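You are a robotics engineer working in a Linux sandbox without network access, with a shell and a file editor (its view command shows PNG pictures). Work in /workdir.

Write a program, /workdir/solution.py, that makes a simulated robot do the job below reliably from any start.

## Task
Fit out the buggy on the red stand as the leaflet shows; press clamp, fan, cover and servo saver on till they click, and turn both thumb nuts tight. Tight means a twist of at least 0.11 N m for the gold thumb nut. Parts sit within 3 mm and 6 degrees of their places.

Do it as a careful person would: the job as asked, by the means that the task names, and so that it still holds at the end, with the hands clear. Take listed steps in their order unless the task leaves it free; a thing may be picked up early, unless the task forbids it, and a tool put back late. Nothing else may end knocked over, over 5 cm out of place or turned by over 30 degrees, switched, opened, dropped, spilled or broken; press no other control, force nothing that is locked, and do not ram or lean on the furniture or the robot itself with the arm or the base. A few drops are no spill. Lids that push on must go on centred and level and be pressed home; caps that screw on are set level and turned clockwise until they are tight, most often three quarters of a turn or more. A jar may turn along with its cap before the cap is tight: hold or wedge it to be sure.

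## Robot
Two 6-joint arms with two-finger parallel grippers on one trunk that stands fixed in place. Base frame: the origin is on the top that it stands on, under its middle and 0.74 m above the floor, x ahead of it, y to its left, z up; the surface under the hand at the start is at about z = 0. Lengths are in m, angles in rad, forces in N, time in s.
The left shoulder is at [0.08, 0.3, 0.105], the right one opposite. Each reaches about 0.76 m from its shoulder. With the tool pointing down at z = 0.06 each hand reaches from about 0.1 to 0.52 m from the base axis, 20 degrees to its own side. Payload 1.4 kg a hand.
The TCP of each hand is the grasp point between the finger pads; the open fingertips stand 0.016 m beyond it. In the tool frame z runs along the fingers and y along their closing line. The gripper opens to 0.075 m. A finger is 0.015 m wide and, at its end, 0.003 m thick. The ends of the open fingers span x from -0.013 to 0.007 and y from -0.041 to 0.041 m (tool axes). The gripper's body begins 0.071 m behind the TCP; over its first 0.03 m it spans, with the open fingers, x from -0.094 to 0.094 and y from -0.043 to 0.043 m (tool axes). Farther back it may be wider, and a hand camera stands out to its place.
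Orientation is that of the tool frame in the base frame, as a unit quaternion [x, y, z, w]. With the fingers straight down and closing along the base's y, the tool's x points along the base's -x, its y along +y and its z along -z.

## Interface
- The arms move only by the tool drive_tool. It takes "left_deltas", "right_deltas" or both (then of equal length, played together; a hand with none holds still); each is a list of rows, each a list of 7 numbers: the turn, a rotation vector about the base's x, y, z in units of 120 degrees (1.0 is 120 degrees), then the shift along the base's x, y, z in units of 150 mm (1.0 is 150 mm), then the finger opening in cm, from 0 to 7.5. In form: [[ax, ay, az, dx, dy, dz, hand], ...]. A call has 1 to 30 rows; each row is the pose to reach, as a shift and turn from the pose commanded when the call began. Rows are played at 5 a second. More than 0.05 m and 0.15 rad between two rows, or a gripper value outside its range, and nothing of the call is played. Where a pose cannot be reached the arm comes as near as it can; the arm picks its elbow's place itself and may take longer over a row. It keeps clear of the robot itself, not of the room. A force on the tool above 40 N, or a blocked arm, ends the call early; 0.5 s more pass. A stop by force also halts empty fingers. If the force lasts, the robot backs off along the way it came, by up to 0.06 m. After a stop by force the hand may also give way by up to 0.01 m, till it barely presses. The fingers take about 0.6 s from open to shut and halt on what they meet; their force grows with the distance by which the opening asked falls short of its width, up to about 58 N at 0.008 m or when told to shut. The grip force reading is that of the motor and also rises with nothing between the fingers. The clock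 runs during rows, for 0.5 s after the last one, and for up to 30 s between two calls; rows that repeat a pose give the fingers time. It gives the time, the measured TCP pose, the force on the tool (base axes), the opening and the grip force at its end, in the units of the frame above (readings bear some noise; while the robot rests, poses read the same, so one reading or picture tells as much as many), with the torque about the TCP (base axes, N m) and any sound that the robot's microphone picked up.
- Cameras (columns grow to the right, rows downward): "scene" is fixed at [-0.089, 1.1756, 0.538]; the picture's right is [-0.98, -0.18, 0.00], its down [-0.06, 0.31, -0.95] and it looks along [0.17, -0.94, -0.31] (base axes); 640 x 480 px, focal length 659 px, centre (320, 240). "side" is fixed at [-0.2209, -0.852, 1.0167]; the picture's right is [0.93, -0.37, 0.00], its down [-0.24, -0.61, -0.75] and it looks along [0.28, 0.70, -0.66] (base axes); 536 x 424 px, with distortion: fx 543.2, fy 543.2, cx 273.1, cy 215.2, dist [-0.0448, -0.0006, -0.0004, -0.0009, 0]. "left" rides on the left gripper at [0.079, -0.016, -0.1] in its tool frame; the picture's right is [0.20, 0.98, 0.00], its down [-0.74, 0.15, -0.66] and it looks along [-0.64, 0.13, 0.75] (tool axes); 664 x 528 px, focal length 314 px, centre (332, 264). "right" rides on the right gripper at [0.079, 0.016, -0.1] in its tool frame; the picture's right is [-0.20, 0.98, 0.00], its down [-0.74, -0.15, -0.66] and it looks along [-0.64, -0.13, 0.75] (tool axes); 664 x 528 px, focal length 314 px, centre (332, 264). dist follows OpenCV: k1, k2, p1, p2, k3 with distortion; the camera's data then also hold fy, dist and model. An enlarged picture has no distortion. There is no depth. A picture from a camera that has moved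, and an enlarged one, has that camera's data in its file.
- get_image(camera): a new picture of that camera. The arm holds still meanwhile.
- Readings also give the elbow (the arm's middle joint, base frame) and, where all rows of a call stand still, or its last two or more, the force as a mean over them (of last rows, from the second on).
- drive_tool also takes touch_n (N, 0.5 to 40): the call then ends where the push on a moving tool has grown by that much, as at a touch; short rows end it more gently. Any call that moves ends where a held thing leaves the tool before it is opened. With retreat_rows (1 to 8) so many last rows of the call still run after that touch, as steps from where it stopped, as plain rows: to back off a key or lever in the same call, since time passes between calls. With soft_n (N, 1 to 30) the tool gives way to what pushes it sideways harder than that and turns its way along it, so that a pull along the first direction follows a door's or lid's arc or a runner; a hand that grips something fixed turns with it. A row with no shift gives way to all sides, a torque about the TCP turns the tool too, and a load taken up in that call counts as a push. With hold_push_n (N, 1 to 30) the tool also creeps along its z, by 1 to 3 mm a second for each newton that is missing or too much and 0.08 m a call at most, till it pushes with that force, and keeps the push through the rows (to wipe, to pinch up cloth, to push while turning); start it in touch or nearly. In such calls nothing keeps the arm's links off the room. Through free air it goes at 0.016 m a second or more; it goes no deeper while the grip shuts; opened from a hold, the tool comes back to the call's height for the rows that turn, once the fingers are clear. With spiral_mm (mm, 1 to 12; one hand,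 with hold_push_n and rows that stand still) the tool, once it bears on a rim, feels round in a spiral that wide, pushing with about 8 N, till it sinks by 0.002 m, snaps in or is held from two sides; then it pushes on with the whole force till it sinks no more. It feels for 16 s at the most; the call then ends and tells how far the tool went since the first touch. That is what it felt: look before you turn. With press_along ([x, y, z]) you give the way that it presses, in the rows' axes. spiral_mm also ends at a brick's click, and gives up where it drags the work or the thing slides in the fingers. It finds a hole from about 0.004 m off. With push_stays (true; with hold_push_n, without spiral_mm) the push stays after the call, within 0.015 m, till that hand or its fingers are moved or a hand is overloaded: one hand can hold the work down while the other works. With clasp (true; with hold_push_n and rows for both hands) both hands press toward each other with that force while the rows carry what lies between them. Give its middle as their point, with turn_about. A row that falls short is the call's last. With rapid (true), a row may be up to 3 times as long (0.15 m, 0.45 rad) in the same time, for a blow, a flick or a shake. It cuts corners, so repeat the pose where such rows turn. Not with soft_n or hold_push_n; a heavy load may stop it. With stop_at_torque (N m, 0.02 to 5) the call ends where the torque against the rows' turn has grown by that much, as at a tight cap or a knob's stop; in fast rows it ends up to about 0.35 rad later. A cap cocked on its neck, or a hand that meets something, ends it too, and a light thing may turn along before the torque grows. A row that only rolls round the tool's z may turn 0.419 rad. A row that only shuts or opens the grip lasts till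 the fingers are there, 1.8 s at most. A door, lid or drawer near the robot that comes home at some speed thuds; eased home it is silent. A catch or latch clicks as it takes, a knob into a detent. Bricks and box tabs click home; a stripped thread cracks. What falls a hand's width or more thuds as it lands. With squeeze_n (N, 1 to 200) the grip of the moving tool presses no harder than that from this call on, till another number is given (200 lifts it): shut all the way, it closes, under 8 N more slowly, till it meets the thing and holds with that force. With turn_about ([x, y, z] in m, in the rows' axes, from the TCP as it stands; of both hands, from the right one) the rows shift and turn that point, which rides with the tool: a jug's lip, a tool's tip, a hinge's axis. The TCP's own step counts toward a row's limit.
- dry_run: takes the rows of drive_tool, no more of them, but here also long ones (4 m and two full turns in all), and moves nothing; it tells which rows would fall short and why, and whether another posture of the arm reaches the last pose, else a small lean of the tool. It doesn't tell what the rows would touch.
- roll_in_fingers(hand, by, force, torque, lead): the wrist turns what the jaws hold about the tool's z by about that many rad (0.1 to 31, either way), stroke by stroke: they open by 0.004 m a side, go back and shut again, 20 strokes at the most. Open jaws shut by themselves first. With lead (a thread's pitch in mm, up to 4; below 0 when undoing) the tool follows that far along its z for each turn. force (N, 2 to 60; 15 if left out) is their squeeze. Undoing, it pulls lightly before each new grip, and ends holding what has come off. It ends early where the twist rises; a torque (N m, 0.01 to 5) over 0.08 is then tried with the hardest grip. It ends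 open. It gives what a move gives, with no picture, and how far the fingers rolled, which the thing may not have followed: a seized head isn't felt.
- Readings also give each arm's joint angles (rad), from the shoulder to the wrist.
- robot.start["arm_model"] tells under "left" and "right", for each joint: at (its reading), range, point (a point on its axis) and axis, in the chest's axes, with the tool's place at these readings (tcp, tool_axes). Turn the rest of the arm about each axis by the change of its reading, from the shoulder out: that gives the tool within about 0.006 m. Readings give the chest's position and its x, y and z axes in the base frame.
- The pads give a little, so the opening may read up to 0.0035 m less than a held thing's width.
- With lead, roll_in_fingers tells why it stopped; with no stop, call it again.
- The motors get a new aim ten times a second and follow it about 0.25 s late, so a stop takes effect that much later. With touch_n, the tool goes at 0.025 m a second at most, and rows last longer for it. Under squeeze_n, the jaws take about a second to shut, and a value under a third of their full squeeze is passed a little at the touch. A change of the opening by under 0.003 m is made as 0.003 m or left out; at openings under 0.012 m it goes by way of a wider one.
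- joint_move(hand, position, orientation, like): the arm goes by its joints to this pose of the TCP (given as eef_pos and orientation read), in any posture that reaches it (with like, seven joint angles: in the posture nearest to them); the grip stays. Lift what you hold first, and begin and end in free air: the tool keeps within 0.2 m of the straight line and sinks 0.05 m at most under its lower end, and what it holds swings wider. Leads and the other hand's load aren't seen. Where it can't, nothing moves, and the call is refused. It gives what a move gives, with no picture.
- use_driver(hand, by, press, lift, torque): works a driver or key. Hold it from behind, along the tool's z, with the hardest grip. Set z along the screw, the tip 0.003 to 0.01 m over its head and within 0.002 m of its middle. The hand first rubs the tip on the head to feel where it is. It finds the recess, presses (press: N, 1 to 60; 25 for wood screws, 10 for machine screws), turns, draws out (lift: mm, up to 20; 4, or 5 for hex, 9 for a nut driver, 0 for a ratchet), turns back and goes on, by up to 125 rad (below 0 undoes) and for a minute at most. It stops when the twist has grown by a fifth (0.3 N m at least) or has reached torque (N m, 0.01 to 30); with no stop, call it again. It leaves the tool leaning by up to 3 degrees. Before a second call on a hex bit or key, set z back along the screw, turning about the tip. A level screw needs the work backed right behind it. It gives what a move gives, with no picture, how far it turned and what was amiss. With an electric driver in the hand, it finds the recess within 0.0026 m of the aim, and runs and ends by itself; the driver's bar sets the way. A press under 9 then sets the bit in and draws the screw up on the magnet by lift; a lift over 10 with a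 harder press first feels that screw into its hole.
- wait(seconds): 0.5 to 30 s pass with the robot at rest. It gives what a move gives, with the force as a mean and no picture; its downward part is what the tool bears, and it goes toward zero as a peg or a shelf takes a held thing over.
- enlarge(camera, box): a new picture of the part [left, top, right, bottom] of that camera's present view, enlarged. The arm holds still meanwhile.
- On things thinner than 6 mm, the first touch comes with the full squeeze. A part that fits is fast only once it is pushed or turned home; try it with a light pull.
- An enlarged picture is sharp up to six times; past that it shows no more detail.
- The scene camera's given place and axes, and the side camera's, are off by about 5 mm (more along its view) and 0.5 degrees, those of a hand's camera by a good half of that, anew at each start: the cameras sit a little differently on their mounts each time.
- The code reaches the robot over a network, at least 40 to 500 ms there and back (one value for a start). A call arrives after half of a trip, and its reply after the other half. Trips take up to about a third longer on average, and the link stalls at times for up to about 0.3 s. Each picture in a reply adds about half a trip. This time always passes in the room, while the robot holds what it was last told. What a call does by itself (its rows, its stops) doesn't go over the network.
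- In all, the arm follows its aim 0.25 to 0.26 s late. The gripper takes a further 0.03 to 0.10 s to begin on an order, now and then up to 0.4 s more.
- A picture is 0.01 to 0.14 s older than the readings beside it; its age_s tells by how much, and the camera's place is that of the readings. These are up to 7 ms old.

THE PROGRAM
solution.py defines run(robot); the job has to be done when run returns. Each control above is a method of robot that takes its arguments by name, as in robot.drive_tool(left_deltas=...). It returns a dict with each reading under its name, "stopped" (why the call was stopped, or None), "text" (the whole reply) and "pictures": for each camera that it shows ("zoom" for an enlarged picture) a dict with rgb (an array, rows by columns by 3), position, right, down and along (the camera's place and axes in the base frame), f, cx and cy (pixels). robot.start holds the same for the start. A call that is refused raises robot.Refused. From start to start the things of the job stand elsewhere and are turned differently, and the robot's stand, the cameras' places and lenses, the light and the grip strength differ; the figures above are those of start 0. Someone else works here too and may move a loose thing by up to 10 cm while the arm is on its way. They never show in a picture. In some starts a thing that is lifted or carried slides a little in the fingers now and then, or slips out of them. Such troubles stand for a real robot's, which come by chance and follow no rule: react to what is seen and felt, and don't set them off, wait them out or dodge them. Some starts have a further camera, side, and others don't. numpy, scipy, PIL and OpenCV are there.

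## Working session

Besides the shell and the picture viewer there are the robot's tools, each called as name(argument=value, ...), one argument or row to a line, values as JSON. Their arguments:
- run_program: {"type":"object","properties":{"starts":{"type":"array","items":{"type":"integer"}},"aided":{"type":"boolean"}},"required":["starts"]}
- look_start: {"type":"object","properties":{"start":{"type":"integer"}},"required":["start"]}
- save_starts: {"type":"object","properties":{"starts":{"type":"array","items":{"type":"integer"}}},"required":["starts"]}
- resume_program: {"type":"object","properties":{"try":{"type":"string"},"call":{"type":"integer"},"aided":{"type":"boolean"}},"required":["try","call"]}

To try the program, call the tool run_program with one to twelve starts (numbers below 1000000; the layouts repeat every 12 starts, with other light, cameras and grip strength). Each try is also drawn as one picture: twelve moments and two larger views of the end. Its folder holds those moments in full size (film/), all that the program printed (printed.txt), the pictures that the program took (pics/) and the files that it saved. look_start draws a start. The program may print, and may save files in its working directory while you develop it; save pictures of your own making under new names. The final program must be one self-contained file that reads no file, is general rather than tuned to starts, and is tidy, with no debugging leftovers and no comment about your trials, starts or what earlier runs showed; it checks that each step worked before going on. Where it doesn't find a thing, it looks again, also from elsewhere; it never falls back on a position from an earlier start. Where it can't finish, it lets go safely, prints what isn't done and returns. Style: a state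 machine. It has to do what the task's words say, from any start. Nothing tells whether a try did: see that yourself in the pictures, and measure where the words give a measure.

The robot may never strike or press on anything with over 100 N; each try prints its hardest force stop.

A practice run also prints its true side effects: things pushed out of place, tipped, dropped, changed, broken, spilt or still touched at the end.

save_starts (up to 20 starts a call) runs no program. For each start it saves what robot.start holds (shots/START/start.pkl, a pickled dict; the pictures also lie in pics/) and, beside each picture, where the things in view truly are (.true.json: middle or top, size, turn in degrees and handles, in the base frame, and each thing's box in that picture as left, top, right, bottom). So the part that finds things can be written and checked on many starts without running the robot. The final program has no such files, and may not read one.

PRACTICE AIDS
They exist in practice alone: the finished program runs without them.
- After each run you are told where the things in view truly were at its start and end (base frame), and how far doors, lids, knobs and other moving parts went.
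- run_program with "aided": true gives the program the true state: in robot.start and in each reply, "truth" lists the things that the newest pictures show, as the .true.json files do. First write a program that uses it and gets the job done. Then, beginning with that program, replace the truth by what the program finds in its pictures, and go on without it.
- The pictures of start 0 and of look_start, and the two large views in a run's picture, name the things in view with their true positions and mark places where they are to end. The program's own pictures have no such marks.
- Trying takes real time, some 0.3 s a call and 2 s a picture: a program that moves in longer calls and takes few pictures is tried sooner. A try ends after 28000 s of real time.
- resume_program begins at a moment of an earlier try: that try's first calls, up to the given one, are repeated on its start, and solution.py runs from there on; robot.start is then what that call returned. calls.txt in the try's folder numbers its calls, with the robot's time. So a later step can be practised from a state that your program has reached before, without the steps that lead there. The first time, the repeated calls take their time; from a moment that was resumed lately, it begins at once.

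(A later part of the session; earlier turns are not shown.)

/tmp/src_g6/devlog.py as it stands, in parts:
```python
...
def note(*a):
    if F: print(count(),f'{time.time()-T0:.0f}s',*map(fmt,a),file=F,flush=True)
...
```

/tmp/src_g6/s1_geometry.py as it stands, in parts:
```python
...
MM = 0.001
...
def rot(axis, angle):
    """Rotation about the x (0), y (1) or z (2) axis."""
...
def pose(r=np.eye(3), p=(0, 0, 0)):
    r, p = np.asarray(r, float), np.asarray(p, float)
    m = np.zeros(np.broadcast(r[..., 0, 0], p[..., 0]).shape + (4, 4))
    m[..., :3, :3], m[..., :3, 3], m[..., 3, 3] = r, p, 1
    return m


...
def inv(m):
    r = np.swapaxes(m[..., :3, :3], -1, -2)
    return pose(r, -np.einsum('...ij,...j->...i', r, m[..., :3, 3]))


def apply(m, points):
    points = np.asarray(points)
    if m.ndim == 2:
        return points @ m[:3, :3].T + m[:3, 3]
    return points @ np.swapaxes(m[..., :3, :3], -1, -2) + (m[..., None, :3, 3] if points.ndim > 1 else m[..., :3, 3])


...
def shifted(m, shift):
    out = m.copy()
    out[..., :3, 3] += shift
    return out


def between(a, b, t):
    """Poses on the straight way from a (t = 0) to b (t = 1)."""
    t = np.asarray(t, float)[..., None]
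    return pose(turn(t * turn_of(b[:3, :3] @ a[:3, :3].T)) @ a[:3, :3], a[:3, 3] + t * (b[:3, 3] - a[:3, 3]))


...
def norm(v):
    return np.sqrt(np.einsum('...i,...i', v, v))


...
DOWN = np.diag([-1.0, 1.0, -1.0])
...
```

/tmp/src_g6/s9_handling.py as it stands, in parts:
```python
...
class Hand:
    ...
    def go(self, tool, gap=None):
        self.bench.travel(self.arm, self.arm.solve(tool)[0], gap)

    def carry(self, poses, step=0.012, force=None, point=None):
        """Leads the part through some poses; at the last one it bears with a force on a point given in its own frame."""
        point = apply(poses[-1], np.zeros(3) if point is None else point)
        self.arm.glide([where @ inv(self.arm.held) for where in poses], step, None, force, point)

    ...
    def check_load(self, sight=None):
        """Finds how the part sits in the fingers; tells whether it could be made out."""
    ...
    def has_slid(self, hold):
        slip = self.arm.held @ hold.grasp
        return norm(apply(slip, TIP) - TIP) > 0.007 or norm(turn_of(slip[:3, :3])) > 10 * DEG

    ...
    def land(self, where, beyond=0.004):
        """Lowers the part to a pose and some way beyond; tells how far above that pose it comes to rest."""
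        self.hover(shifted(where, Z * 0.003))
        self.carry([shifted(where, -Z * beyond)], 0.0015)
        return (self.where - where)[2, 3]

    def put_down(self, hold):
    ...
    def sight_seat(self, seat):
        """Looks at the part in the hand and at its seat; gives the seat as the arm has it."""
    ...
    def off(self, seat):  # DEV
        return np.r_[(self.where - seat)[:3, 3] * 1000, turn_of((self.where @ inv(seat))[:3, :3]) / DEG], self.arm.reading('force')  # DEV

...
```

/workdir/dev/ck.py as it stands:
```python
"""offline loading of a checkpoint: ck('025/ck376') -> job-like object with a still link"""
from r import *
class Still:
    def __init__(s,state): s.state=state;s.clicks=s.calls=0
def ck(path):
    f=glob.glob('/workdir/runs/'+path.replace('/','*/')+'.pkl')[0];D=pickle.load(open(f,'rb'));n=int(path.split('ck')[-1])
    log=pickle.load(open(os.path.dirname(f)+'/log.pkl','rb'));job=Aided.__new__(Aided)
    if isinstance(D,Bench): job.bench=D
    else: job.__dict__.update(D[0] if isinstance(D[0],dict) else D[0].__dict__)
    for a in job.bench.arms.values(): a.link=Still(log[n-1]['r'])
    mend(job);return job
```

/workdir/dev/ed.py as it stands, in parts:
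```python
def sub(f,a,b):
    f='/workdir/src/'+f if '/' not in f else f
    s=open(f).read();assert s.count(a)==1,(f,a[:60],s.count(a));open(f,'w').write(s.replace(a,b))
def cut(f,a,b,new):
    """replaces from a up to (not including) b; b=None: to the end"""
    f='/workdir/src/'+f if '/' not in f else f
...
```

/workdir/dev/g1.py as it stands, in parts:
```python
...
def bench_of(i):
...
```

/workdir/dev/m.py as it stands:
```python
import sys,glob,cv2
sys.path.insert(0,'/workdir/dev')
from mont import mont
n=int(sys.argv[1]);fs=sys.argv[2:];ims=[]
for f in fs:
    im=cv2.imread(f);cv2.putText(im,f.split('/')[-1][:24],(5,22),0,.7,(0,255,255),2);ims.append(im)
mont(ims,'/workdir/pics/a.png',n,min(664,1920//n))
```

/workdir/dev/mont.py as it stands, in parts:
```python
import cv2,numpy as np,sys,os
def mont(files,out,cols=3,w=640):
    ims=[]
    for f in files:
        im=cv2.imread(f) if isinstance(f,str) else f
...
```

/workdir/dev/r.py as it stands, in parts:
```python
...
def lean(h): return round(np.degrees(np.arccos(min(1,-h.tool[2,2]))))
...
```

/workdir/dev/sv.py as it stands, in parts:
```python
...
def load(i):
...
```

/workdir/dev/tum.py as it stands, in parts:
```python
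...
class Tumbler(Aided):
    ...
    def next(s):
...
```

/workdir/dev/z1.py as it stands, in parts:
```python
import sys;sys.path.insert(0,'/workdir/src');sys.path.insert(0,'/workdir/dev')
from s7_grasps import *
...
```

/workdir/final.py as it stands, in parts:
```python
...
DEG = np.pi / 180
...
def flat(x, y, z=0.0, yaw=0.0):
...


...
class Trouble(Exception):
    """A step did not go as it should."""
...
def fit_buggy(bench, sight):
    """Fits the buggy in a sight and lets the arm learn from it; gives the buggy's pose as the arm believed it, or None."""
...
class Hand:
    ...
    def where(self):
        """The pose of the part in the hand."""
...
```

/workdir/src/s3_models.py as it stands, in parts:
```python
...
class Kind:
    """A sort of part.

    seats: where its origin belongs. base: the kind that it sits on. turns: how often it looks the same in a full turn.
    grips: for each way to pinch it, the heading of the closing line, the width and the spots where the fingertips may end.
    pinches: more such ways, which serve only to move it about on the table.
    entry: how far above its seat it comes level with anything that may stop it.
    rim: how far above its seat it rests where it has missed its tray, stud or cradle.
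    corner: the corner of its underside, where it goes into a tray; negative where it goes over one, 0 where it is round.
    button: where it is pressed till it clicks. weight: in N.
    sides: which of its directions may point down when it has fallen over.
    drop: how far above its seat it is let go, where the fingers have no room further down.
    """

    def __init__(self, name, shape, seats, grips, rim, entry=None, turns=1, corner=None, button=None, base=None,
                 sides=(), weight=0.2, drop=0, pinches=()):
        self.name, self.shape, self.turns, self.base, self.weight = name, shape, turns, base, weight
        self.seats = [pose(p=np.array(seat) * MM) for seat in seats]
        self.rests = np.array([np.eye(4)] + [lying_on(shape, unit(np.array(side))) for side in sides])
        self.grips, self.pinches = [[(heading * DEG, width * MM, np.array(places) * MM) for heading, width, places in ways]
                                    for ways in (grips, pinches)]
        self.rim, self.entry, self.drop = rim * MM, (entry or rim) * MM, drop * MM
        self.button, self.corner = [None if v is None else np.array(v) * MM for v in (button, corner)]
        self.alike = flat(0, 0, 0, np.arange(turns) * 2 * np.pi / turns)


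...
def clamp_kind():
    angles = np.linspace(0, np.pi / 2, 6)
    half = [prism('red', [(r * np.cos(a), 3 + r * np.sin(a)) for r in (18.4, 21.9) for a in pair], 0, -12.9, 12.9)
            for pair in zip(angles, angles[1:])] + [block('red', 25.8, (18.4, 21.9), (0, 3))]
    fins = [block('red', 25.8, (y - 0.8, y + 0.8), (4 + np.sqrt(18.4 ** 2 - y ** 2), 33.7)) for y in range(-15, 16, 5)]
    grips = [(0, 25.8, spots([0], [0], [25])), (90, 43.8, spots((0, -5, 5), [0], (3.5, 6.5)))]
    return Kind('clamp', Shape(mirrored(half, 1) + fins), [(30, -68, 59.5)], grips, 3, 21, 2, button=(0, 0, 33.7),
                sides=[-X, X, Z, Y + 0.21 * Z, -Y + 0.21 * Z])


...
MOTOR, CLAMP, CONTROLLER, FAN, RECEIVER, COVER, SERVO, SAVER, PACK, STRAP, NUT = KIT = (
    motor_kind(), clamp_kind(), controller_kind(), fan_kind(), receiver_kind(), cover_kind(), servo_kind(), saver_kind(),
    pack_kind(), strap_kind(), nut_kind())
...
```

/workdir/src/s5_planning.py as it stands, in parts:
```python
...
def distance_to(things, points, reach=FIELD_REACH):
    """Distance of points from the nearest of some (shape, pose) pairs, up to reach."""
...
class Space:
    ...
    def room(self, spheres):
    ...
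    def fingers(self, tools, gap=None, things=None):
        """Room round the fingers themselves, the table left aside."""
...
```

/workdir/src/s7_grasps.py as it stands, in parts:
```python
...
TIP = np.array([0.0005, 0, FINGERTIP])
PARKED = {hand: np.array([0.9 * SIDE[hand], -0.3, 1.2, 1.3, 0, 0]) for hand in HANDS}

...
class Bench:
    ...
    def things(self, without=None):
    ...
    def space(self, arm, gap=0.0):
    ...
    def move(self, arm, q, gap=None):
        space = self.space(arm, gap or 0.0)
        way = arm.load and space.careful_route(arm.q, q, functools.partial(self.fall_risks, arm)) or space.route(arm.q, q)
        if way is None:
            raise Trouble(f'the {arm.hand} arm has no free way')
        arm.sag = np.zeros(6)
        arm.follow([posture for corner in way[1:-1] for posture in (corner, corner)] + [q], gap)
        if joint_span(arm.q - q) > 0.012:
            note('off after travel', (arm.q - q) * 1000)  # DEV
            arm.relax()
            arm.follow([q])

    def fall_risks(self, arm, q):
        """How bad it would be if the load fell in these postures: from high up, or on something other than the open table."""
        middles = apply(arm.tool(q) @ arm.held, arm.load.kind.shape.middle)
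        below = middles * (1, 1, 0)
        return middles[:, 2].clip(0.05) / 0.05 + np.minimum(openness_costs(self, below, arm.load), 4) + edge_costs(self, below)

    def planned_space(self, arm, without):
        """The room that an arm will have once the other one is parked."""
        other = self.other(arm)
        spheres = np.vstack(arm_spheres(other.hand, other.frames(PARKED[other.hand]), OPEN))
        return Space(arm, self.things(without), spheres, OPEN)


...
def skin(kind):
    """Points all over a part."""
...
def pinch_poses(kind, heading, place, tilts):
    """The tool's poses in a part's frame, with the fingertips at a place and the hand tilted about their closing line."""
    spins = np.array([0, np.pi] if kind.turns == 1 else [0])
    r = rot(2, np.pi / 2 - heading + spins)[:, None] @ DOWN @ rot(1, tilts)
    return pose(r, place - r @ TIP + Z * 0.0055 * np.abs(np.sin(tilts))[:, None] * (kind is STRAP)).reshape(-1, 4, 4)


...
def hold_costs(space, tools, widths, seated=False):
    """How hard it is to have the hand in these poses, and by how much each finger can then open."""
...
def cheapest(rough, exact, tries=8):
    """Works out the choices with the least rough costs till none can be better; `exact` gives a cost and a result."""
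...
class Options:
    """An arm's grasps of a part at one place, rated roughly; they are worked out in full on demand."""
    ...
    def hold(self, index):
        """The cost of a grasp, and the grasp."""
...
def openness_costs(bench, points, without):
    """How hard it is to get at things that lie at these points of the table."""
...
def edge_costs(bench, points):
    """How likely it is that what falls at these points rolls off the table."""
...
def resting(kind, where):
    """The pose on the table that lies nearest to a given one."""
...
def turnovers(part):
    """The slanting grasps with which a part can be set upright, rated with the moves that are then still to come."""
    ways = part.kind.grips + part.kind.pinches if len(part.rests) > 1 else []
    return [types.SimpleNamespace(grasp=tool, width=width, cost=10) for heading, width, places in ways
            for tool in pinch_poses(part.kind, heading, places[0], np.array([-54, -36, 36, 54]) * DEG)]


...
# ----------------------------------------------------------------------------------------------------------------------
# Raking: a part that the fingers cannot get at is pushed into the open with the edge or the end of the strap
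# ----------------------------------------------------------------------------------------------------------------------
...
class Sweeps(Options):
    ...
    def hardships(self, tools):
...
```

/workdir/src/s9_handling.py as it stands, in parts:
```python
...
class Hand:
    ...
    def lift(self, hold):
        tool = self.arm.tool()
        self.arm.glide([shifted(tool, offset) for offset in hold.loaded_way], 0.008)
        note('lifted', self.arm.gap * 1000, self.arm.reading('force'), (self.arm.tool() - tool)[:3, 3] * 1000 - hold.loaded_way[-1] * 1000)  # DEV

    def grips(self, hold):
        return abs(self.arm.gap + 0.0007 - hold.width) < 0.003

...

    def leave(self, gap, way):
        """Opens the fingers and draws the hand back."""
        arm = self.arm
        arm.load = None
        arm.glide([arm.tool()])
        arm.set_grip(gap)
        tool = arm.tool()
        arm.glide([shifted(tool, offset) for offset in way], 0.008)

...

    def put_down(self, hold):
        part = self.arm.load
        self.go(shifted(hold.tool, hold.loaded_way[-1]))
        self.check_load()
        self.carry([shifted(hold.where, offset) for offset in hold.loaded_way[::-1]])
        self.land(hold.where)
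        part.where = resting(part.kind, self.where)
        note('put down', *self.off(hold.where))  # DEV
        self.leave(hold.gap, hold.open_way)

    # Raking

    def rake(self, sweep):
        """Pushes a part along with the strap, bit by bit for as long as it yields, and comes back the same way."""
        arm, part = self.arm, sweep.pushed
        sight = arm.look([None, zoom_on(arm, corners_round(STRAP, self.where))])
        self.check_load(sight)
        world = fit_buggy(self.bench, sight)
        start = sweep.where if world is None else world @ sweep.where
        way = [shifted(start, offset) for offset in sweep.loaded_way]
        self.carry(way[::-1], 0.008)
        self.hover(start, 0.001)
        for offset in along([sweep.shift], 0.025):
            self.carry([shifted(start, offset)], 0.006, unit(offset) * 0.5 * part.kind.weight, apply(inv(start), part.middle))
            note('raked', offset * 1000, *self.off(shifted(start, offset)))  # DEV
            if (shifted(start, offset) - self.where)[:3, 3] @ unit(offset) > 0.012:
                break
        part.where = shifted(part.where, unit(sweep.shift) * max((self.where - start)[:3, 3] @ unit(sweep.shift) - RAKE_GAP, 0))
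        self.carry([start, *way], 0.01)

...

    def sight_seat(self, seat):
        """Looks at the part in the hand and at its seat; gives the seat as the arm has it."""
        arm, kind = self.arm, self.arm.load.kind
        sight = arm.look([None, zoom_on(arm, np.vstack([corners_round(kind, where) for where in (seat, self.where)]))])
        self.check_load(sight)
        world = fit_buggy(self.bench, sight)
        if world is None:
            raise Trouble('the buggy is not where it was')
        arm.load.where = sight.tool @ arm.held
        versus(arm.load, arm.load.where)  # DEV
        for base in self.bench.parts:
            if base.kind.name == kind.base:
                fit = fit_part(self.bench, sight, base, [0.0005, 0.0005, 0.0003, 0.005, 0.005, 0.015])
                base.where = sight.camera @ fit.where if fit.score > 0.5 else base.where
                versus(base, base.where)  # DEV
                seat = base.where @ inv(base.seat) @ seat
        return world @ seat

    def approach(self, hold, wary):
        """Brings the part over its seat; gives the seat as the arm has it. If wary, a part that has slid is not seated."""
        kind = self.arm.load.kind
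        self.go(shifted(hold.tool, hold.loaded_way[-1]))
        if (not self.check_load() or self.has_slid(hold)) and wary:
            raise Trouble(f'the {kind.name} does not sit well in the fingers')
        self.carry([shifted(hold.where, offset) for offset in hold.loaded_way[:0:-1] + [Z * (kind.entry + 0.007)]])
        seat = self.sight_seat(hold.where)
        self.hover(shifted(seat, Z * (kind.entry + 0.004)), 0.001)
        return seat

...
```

```bash
cd /workdir; cat runs/043_start75/printed.txt | cut -c1-200; grep -E "MOVE|rake |TROUBLE|aside" runs/040_start63/out.txt | head -14 | cut -c1-190; cat > dev/pl.py <<'E'
import glob,sys
R=glob.glob(f'/workdir/runs/{sys.argv[1]}')[0];a,b=map(float,sys.argv[2:4])
calls=[l.split() for l in open(R+'/calls.txt')]
pc=[c for c in calls if c[-1] in('get_image','enlarge')]
fs=sorted((f for f in glob.glob(R+'/pics/*.png') if not f.split('/')[-1].startswith('000')),key=lambda f:int(f.split('/')[-1].split('_')[0]))
for c,f in zip(pc,fs):
    if a<float(c[1])<b: print(c[0],c[1],f.split('/')[-1][:-4],end='; ')
print()
E
python dev/pl.py 043_start75 380 900
```

```text
  393 s: the motor is fitted
  500 s: setback, as the strap is not where it was
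  564 s: setback, as there is no way to take the clamp
  570 s: setback, as there is no way to take the clamp
  575 s: setback, as there is no way to take the clamp
  578 s: setback, as there is no way to take the clamp
  582 s: setback, as there is no way to take the clamp
  587 s: setback, as there is no way to take the clamp
  593 s: setback, as there is no way to take the clamp
  599 s: setback, as there is no way to take the clamp
  603 s: setback, as there is no way to take the clamp
  607 s: setback, as there is no way to take the clamp
  607 s: giving up, as there is no way to take the clamp; not fitted: clamp, speed controller, fan, receiver, cover, servo, servo saver, pack, strap, thumb nut, thumb nut
  615 s: 1 of 12 parts are fitted
109 924s MOVE motor left 0.39 18.0 > 0.39 18.0 [-225.0 -85.0 0] 0 tip [0 0 13.0] w 36.0
131 970s MOVE motor right 0.04 6.0 > 3.3 6.0 seat 0 tip [0 0 13.0] w 36.0
159 1032s rake clamp [287.0 -192.5 12.9] 14.8
159 1032s MOVE strap right 1.59 18.0 > 1.07 18.0 [-175.0 -160.0 0] 0 tip [0 13.0 7.7] w 11.5
167 1047s TROUBLE the fingers did not close on the strap as they should
172 1083s rake clamp [287.0 -192.5 12.9] 12.5
172 1083s MOVE strap right 0.28 6.0 > 0.04 6.0 [-175.0 -160.0 0] 0 tip [0 0 6.6] w 11.5
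191 1103s rake clamp [287.0 -192.5 12.9] 10.1
191 1103s MOVE strap right 0.18 12.0 > 9.9 12.0 [200.4 -194.4 3.0] [25.5 -44.2 0] tip [0 0 7.1] w 11.5
207 1136s aside 0.18 [-175.0 -160.0 0]
222 1169s rake clamp [301.7 -217.8 12.9] 18.0
222 1169s MOVE strap right 2.25 36.0 > 15.8 36.0 [252.7 -175.1 3.0] [-0 -76.0 0] tip [0 13.0 9.2] w 11.5
242 1215s aside 2.25 [-175.0 -160.0 0]
257 1275s MOVE clamp right 1.85 30.0 > 0.76 25.0 [-292.1 -166.2 15.8] 0 tip [0 0 3.5] w 43.8
166 393.2 198_right; 167 393.4 199_zoom; 169 400.6 201_zoom; 177 416.8 210_zoom; 186 427.9 220_zoom; 196 447.2 231_right; 197 447.3 232_zoom; 205 466.5 240_zoom; 217 486.1 253_right; 218 486.3 254_zoom; 221 500.1 258_zoom; 224 507.9 261_right; 225 508.1 262_zoom; 227 513.1 264_zoom; 233 523.0 270_right; 234 523.2 271_zoom; 246 548.4 284_zoom; 257 563.9 296_right; 258 564.1 297_zoom; 260 570.4 299_right; 261 570.6 300_zoom; 263 575.4 302_right; 264 575.6 303_zoom; 266 577.9 305_right; 267 578.0 306_zoom; 269 582.3 309_right; 270 582.4 310_zoom; 272 587.0 312_right; 273 587.1 313_zoom; 275 592.8 315_right; 276 593.0 316_zoom; 278 598.7 318_right; 279 598.9 319_zoom; 281 602.8 321_right; 282 602.9 322_zoom; 284 607.0 324_right; 285 607.2 325_zoom; 
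```

View /workdir/runs/043_start75/film.png

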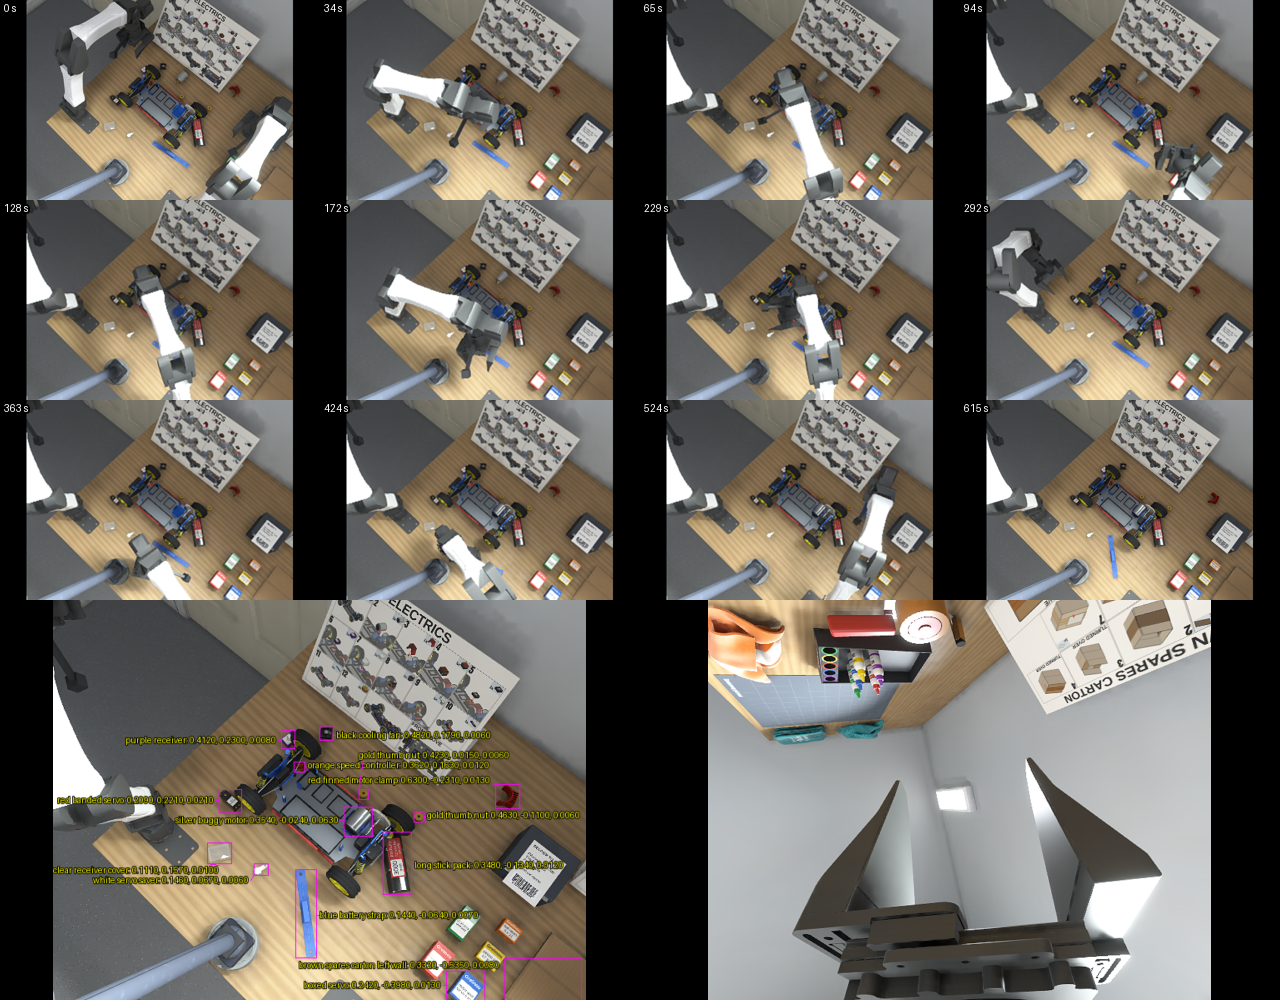

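```bash
cd /workdir; cat dev/g1.py dev/g6.py dev/both.sh dev/ed.py
```

```text
"""offline benches: carved table of a run + true parts"""
from ck import *
import json
class Fake:
    def __init__(s,st): s.start=st
HID={0:(.254,-.083),6:(.329,-.023),9:(.285,-.163)}
def truth_of(i):
    T={}
    for f in glob.glob(f'/workdir/shots/{i}/pics/*.true.json'):
        for t in json.load(open(f))['things']:
            if 'size' in t: T[t['name'],tuple(t['centre'])]=t
    return list(T.values())
CK={0:'24/ck165',1:'37/ck113',2:'30/ck121',3:'30/ck121',4:'28/ck168',5:'29/ck298',6:'30/ck121',7:'31/ck218',8:'30/ck121',9:'24/ck165',10:'34/ck125',11:'35/ck139'}
def bench_of(i):
    f=f'/tmp/table{i}.pkl'
    if not os.path.exists(f):
        if i==1: t=ck('034_start'+CK[i]).bench.table;t.beyond=np.zeros_like(t.bare)
        else:
            s=56+(i-56)%12;n=min(int(x.split('ck')[-1][:-4]) for x in glob.glob(f'/workdir/runs/040_start{s}/ck*.pkl'));t=ck(f'040_start{s}/ck{n}').bench.table
        t.trim();pickle.dump(t,open(f,'wb'))
    st=pickle.load(open(f'/workdir/shots/{i}/start.pkl','rb'));L=Link(Fake(st));A={h:Arm(L,h) for h in HANDS}
    for a in A.values(): a.origin=inv(BB(i))
    b=Bench(A);b.buggy=[(BUGGY,np.eye(4))];b.table=pickle.load(open(f,'rb'));b.table.lean_back()
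    b.parts=[Part(k,w) for k,w in true_parts(truth_of(i),i)]
    if i in HID and sum(p.kind is NUT for p in b.parts)<2: b.parts.append(Part(NUT,inv(BB(i))@flat(*HID[i])))
    if i==2: b.parts.append(Part(COVER,inv(BB(i))@flat(.362,.132,0,-76*DEG)))
    for p in b.parts: b.table.account_for(*p.thing,.012+.5*p.kind.shape.high[2])
    b.parts.sort(key=lambda p:KIT.index(p.kind));return b
def graspable(b,p): return min(cheapest(o.costs,o.hold)[0] for o in opts(b,p,p.where))
"""the whole plan offline, with raking: the job's own choices, moves done by magic"""
from g1 import *
class Dry(Job):
    raked_from=[];link=types.SimpleNamespace(tell=lambda x:0,calls=0)
    def take(s):
        a,g=s.holds;p=s.part;t=f'{p.kind.name[:7]} {a.arm.hand[0]} {a.cost:.1f}/{lean(a)}>{g.cost:.1f}/{lean(g)}'
        if isinstance(g,Sweep):
            x=g.pushed;print('  rake',x.kind.name[:7],(x.middle[:2]*1000).round(),t,'z',round(g.where[2,3]*1000),'by',(g.shift[:2]*1000).round(),f'{time.time()-s.t:.0f}s',flush=True)
            s.raked_from.append(x.middle);x.where=shifted(x.where,g.shift-unit(g.shift)*RAKE_GAP);s.pushed=x;s.hand=Hand(s.bench,a.arm);s.set_aside();s.pushed=None;p.where=s.holds[1].where
        elif g.seated:
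            if a.cost>5 or g.cost>6: print('  seat',t,flush=True)
            p.where=p.seat=g.where;s.step+=1;s.rakings=0;s.raked_from=[]
        else: p.where=resting(p.kind,g.where);print('  move',t,(p.middle[:2]*1000).round(),f'{time.time()-s.t:.0f}s',flush=True)
        s.t=time.time();return s.choose
    def recover(s):
        print('  TROUBLE',s.trouble);k,seat=STEPS[s.step];p=s.loose(k)[0];p.where=p.seat=seat;s.step+=1;s.rakings=0;return s.choose
    def finish(s): pass
def dry(b,step=0):
    j=Dry.__new__(Dry);j.bench=b;j.step=step;j.setbacks=j.rakings=0;j.pushed=None;j.raked_from=[];j.t=time.time();j.finder=types.SimpleNamespace(missing=lambda:[]);j.run(j.choose)
if __name__=='__main__':
  for i in eval(sys.argv[1]): print('layout',i,flush=True);dry(bench_of(i))
#!/bin/bash
# both.sh script evenlist oddlist [args]
cd /workdir; s=$1; a=$2; b=$3; shift 3
python dev/$s "$a" "$@" > /tmp/a.txt 2>&1 & python dev/$s "$b" "$@" > /tmp/b.txt 2>&1; wait; cat /tmp/a.txt /tmp/b.txt | sed -E 's/\[ +/[/g; s/\. +/ /g; s/\.\]/]/g' | cut -c1-170
def sub(f,a,b):
    f='/workdir/src/'+f if '/' not in f else f
    s=open(f).read();assert s.count(a)==1,(f,a[:60],s.count(a));open(f,'w').write(s.replace(a,b))
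def cut(f,a,b,new):
    """replaces from a up to (not including) b; b=None: to the end"""
    f='/workdir/src/'+f if '/' not in f else f
    s=open(f).read();assert s.count(a)==1,(f,a[:60],s.count(a));i=s.index(a);j=len(s) if b is None else s.index(b,i+1);open(f,'w').write(s[:i]+new+s[j:])
```

```bash
cd /workdir; cat > dev/z3.py <<'E'
from g1 import *
b=bench_of(3);p=next(x for x in b.parts if x.kind is CLAMP);w0=p.where.copy();m=p.middle
b.parts=[x for x in b.parts if x.kind is not MOTOR]
print(m*1000,w0[:3,:3].round(2))
for xy in ((m[0],m[1]),(.31,-.276),(.30,-.24),(.27,-.20)):
    row=[]
    for yaw in range(0,360,20):
        p.where=flat(*xy,0,yaw*DEG)@flat(-m[0],-m[1])@w0
        o=Options(b.planned_space(b.arms['right'],p),CLAMP,p.where);c,h=cheapest(o.costs,o.hold);row.append(f'{c:.0f}/{lean(h)}' if h else '-')
    print(np.round(xy,3),' '.join(row))
E
python dev/z3.py; P=runs/043_start75/pics;  python dev/m.py 3 $P/231_right.png $P/253_right.png $P/261_right.png $P/270_right.png $P/296_right.png $P/299_right.png
```

```text
[ 286.  -191.    12.9] [[ 0.   -0.44  0.9 ]
 [ 0.   -0.9  -0.44]
 [ 1.    0.    0.  ]]
[ 0.286 -0.191] - 5/36 1/24 1/24 1/30 - - - - 14/36 7/36 2/30 1/30 2/36 - - - -
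[ 0.31  -0.276] 1/30 2/30 - - - - - - 2/42 2/36 2/30 - - - - - - 2/36
[ 0.3  -0.24] 1/30 1/24 1/24 3/30 - - - - 7/42 2/36 1/30 1/30 2/30 - - - - 3/42
[ 0.27 -0.2 ] 5/24 1/24 1/24 1/24 1/24 - - - - 3/30 1/30 1/24 1/24 1/30 9/18 - - -
```

View /workdir/pics/a.png

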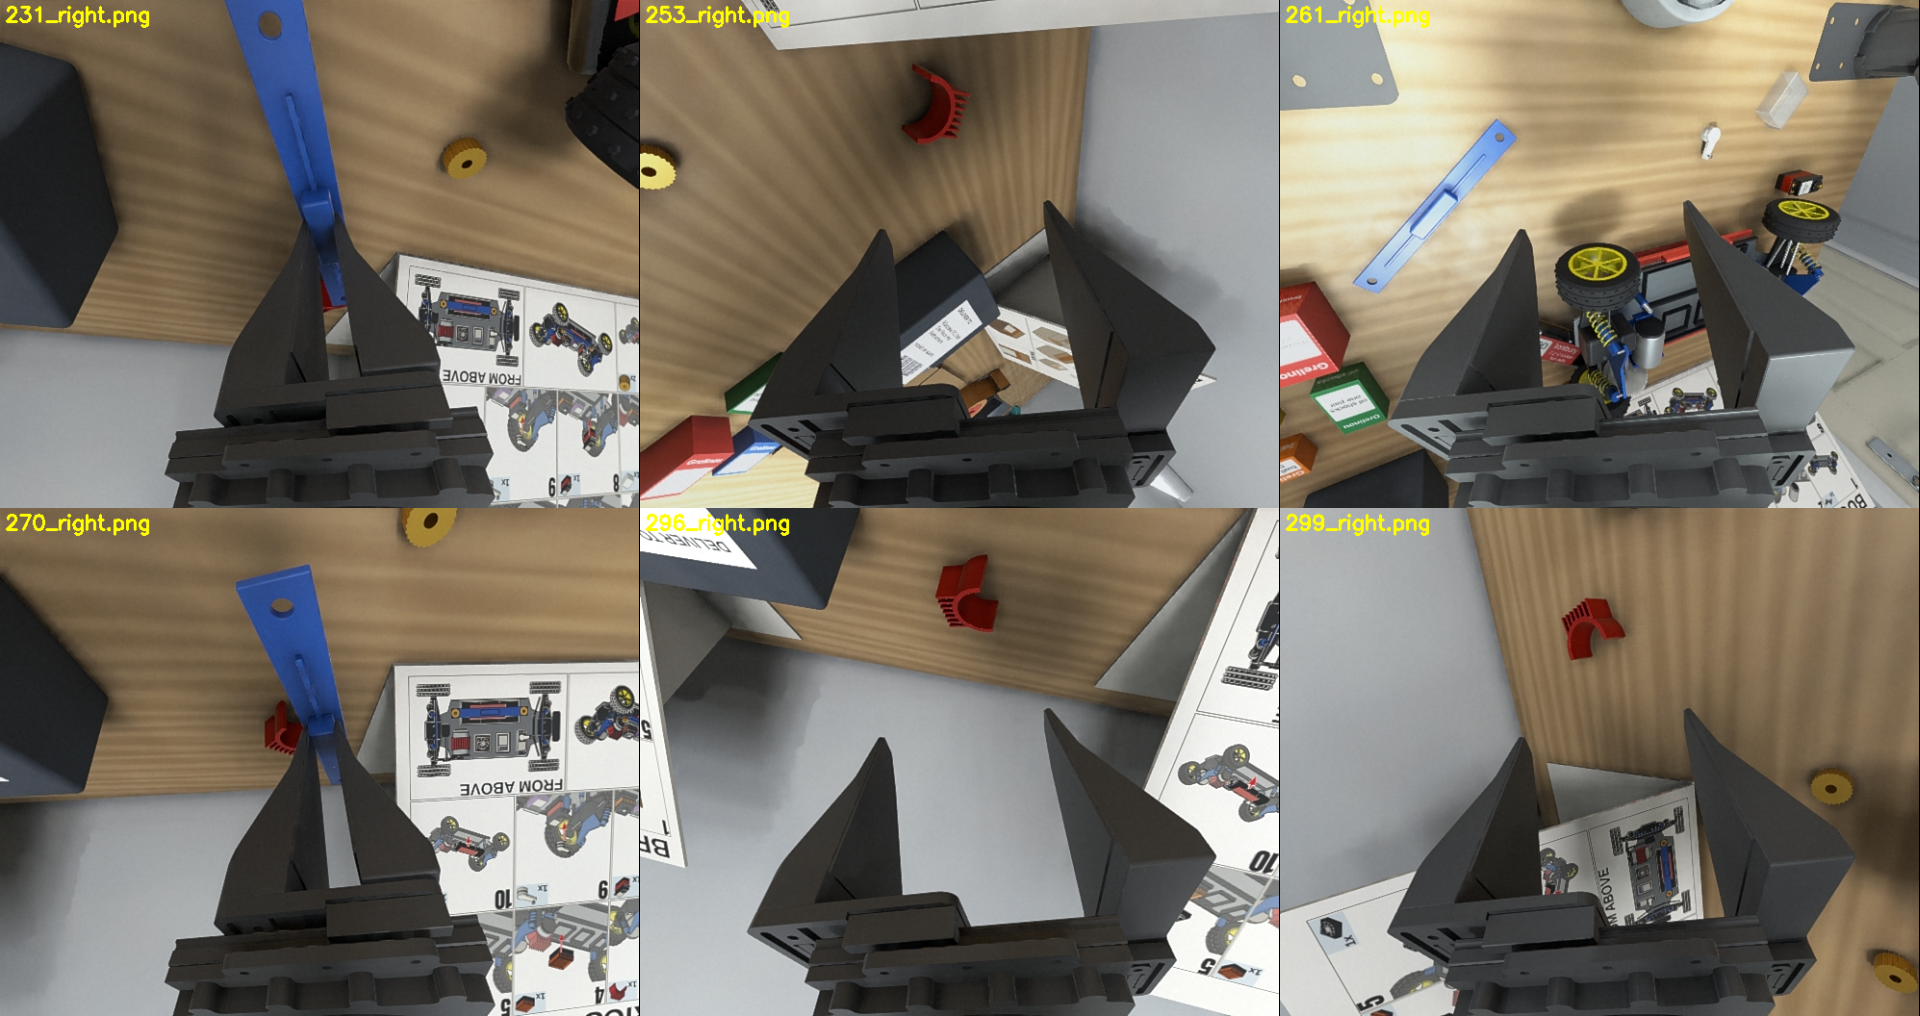

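```bash
cd /workdir; grep -n "def between" -A8 src/s1_geometry.py; grep -n "def shifted" -A6 src/s1_geometry.py;  grep -n "^DOWN" src/*.py; grep -n "\.grips\|\.pinches\|pinch_poses\|fall_risks" src/*.py dev/h5.py | cut -c1-150
cat > /tmp/e1.py <<'E'
import sys;sys.path.insert(0,'/workdir/dev')
from ed import *
# clamp: pinch along its z
sub('s3_models.py',"""    pinches: more such ways, which serve only to move it about on the table.
""","""    pinches: more such ways, which serve only to move it about on the table. With no heading, the line runs along its z.
""")
sub('s3_models.py',"""[[(heading * DEG, width * MM, np.array(places) * MM) for heading, width, places in ways]
                                    for ways in (grips, pinches)]""","""[[(heading, width * MM, np.array(places) * MM) for heading, width, places in ways]
                                    for ways in (grips, pinches)]""")
sub('s3_models.py',"""                sides=[-X, X, Z, Y + 0.21 * Z, -Y + 0.21 * Z])""","""                sides=[-X, X, Z, Y + 0.21 * Z, -Y + 0.21 * Z], pinches=[(None, 33.7, [(0, 16.5, 16.85)])])""")
sub('s7_grasps.py',"""    spins = np.array([0, np.pi] if kind.turns == 1 else [0])
    r = rot(2, np.pi / 2 - heading + spins)[:, None] @ DOWN @ rot(1, tilts)
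""","""    spins = np.array([0, np.pi] if kind.turns == 1 or heading is None else [0])
    line = rot(0, -np.pi / 2) if heading is None else rot(2, (90 - heading) * DEG)
    r = line @ rot(2, spins)[:, None] @ DOWN @ rot(1, tilts)
""")
sub('s7_grasps.py',"""for heading, width, places in ways
            for tool in pinch_poses""","""for heading, width, places in ways if heading is not None
            for tool in pinch_poses""")
# swing in travel
sub('s7_grasps.py',"functools.partial(self.fall_risks, arm)","functools.partial(self.carrying_risks, arm)")
cut('s7_grasps.py',"    def fall_risks(self, arm, q):","    def planned_space",'''    def carrying_risks(self, arm, q):
        """How bad it would be in these postures if the load fell, from high up or not on the open table, or if it swung."""
        tools, points = arm.tool(q), apply(arm.held, skin(arm.load.kind))
        middles, ends = apply(tools @ arm.held, arm.load.kind.shape.middle), points[norm(points - TIP) > 0.045][::25]
        below = middles * (1, 1, 0)
        risks = middles[:, 2].clip(0.05) / 0.05 + np.minimum(openness_costs(self, below, arm.load), 4) + edge_costs(self, below)
        if len(ends):
            swung = apply(tools, np.vstack(apply(SWINGS, ends)))
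            risks += 500 * (0.02 - distance_to(self.things(arm.load), swung, 0.02).min(-1).clip(0))
        return risks

''')
sub('s7_grasps.py',"PARKED = {","SWINGS = pose(p=TIP) @ pose(rot(1, np.array([-26, 26]) * DEG)) @ pose(p=-TIP)   # how far a load may turn in the fingers\nPARKED = {")
# handling
sub('s9_handling.py',"""(self.arm.tool() - tool)[:3, 3] * 1000 - hold.loaded_way[-1] * 1000)  # DEV
""","""(self.arm.tool() - tool)[:3, 3] * 1000 - hold.loaded_way[-1] * 1000)  # DEV
        if self.arm.load.kind in (PACK, STRAP):
            self.check_load()
""")
sub('s9_handling.py',"""    def leave(self, gap, way):""",'''    def hardships(self, poses, hold):
        """How hard it is to have the part in these poses, as it now sits in the fingers."""
        return hold_costs(self.bench.space(self.arm), poses @ inv(self.arm.held), hold.width)[0]

    def check_hold(self, hold, wary, sight=None):
        """Makes sure that the part sits in the fingers as planned or, if not wary, at least so that the hand has room."""
        seen, slid = self.check_load(sight), self.has_slid(hold)
        if (slid or not seen) if wary else slid and np.isinf(self.hardships(hold.tool @ inv(hold.grasp), hold)):
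            raise Trouble(f'the {self.arm.load.kind.name} does not sit well in the fingers')

    def leave(self, gap, way):''')
cut('s9_handling.py',"    def put_down(self, hold):","    # Raking",'''    def put_down(self, hold):
        """Lays the part on the table. One that has slid in the fingers is levelled only as far as the hand has room for that."""
        part, shares = self.arm.load, np.linspace(0, 1, 5)
        self.go(shifted(hold.tool, hold.loaded_way[-1]))
        self.check_load()
        poses = between(hold.where, hold.tool @ self.arm.held, shares)
        poses = shifted(poses, -Z * apply(poses, part.kind.shape.corners)[..., 2].min(-1, keepdims=True))
        costs = np.max([self.hardships(shifted(poses, offset), hold) for offset in [0 * Z, *hold.loaded_way]], 0)
        where = poses[np.argmin(np.minimum(costs, 30 - 10 * shares) + 5 * shares)]
        note('share', np.round(costs, 1))  # DEV
        self.carry([shifted(where, offset) for offset in hold.loaded_way[::-1]])
        self.land(where)
        part.where = resting(part.kind, self.where)
        note('put down', *self.off(where))  # DEV
        self.leave(hold.gap, hold.open_way)

''')
sub('s9_handling.py',"""        self.check_load(sight)
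        world = fit_buggy(self.bench, sight)
        start =""","""        self.check_load(sight)
        if self.has_slid(sweep):
            raise Trouble('the strap has slid in the fingers')
        world = fit_buggy(self.bench, sight)
        start =""")
sub('s9_handling.py',"""    def sight_seat(self, seat):
        \"\"\"Looks at the part in the hand and at its seat; gives the seat as the arm has it.\"\"\"
        arm, kind = self.arm, self.arm.load.kind
""","""    def sight_seat(self, hold):
        \"\"\"Looks at the part in the hand and at its seat; gives the seat as the arm has it.\"\"\"
        arm, kind, seat = self.arm, self.arm.load.kind, hold.where
""")
sub('s9_handling.py',"""(seat, self.where)]))])
        self.check_load(sight)
""","""(seat, self.where)]))])
        self.check_hold(hold, False, sight)
""")
sub('s9_handling.py',"""        if (not self.check_load() or self.has_slid(hold)) and wary:
            raise Trouble(f'the {kind.name} does not sit well in the fingers')
""","""        self.check_hold(hold, wary)
""")
sub('s9_handling.py',""" gives the seat as the arm has it. If wary, a part that has slid is not seated.""",""" gives the seat as the arm has it.""")
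sub('s9_handling.py',"""+ 0.007)]])
        seat = self.sight_seat(hold.where)""","""+ 0.007)]])
        seat = self.sight_seat(hold)""")
sub('s9_handling.py',"""0.004)
            seat = self.sight_seat(hold.where)""","""0.004)
            seat = self.sight_seat(hold)""")
E
python /tmp/e1.py && python dev/z3.py; sed -n 1,60p src/s10_finder.py | head -5; grep -n "def resting" -B1 -A6 src/s7_grasps.py | head -12
```

```text
88:def between(a, b, t):
89-    """Poses on the straight way from a (t = 0) to b (t = 1)."""
90-    t = np.asarray(t, float)[..., None]
91-    return pose(turn(t * turn_of(b[:3, :3] @ a[:3, :3].T)) @ a[:3, :3], a[:3, 3] + t * (b[:3, 3] - a[:3, 3]))
92-
93-
94-def apart(a, b):
95-    """Distance and angle between two poses."""
96-    step = step_of(inv(a) @ b)
82:def shifted(m, shift):
83-    out = m.copy()
84-    out[..., :3, 3] += shift
85-    return out
86-
87-
88-def between(a, b, t):
src/s1_geometry.py:132:DOWN = np.diag([-1.0, 1.0, -1.0])
src/s11_job.py:253:            if hand.arm.load and hand.grips(self.holds[0]) and not self.placed:
src/s3_models.py:70:        self.grips, self.pinches = [[(heading * DEG, width * MM, np.array(places) * MM) for heading, width, places in ways]
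src/s7_grasps.py:71:        way = arm.load and space.careful_route(arm.q, q, functools.partial(self.fall_risks, arm)) or space.route(arm.q, q)
src/s7_grasps.py:81:    def fall_risks(self, arm, q):
src/s7_grasps.py:106:def pinch_poses(kind, heading, place, tilts):
src/s7_grasps.py:125:    for number, (heading, width, places) in enumerate(kind.grips + kind.pinches):
src/s7_grasps.py:126:        firm = number < len(kind.grips)
src/s7_grasps.py:130:            tools = pinch_poses(kind, heading, place, np.arange(-most, most + 1, 6) * DEG)
src/s7_grasps.py:393:    ways = part.kind.grips + part.kind.pinches if len(part.rests) > 1 else []
src/s7_grasps.py:395:            for tool in pinch_poses(part.kind, heading, places[0], np.array([-54, -36, 36, 54]) * DEG)]
src/s9_handling.py:73:        if not self.grips(hold):
[ 286.  -191.    12.9] [[ 0.   -0.44  0.9 ]
 [ 0.   -0.9  -0.44]
 [ 1.    0.    0.  ]]
[ 0.286 -0.191] 5/42 5/36 1/24 1/24 1/30 8/30 2/24 2/24 3/24 5/42 7/36 2/30 1/30 2/36 8/30 2/24 2/24 3/24
[ 0.31  -0.276] 1/30 2/30 - - 3/30 3/30 4/24 - 2/42 2/36 2/30 - - 3/30 3/30 4/24 - 2/36
[ 0.3  -0.24] 1/30 1/24 1/24 3/30 3/30 3/30 2/24 2/24 7/42 2/36 1/30 1/30 2/30 3/30 3/30 2/24 2/24 3/42
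[ 0.27 -0.2 ] 4/36 1/24 1/24 1/24 1/24 3/24 2/24 2/18 2/24 3/30 1/30 1/24 1/24 1/30 3/24 2/24 2/18 2/24
from s9_handling import *  # DEV
from devtruth import judge  # DEV

# ----------------------------------------------------------------------------------------------------------------------
# The table: how high unknown things may stand on it
368-
369:def resting(kind, where):
370-    """The pose on the table that lies nearest to a given one."""
371-    rest = kind.rests[np.argmax(kind.rests[:, 2, :3] @ where[2, :3])]
372-    turned = flat(0, 0, 0, yaw_of(where @ inv(rest))) @ rest
373-    return shifted(turned, (apply(where, kind.shape.middle) - apply(turned, kind.shape.middle)) * (1, 1, 0))
374-
375-
```

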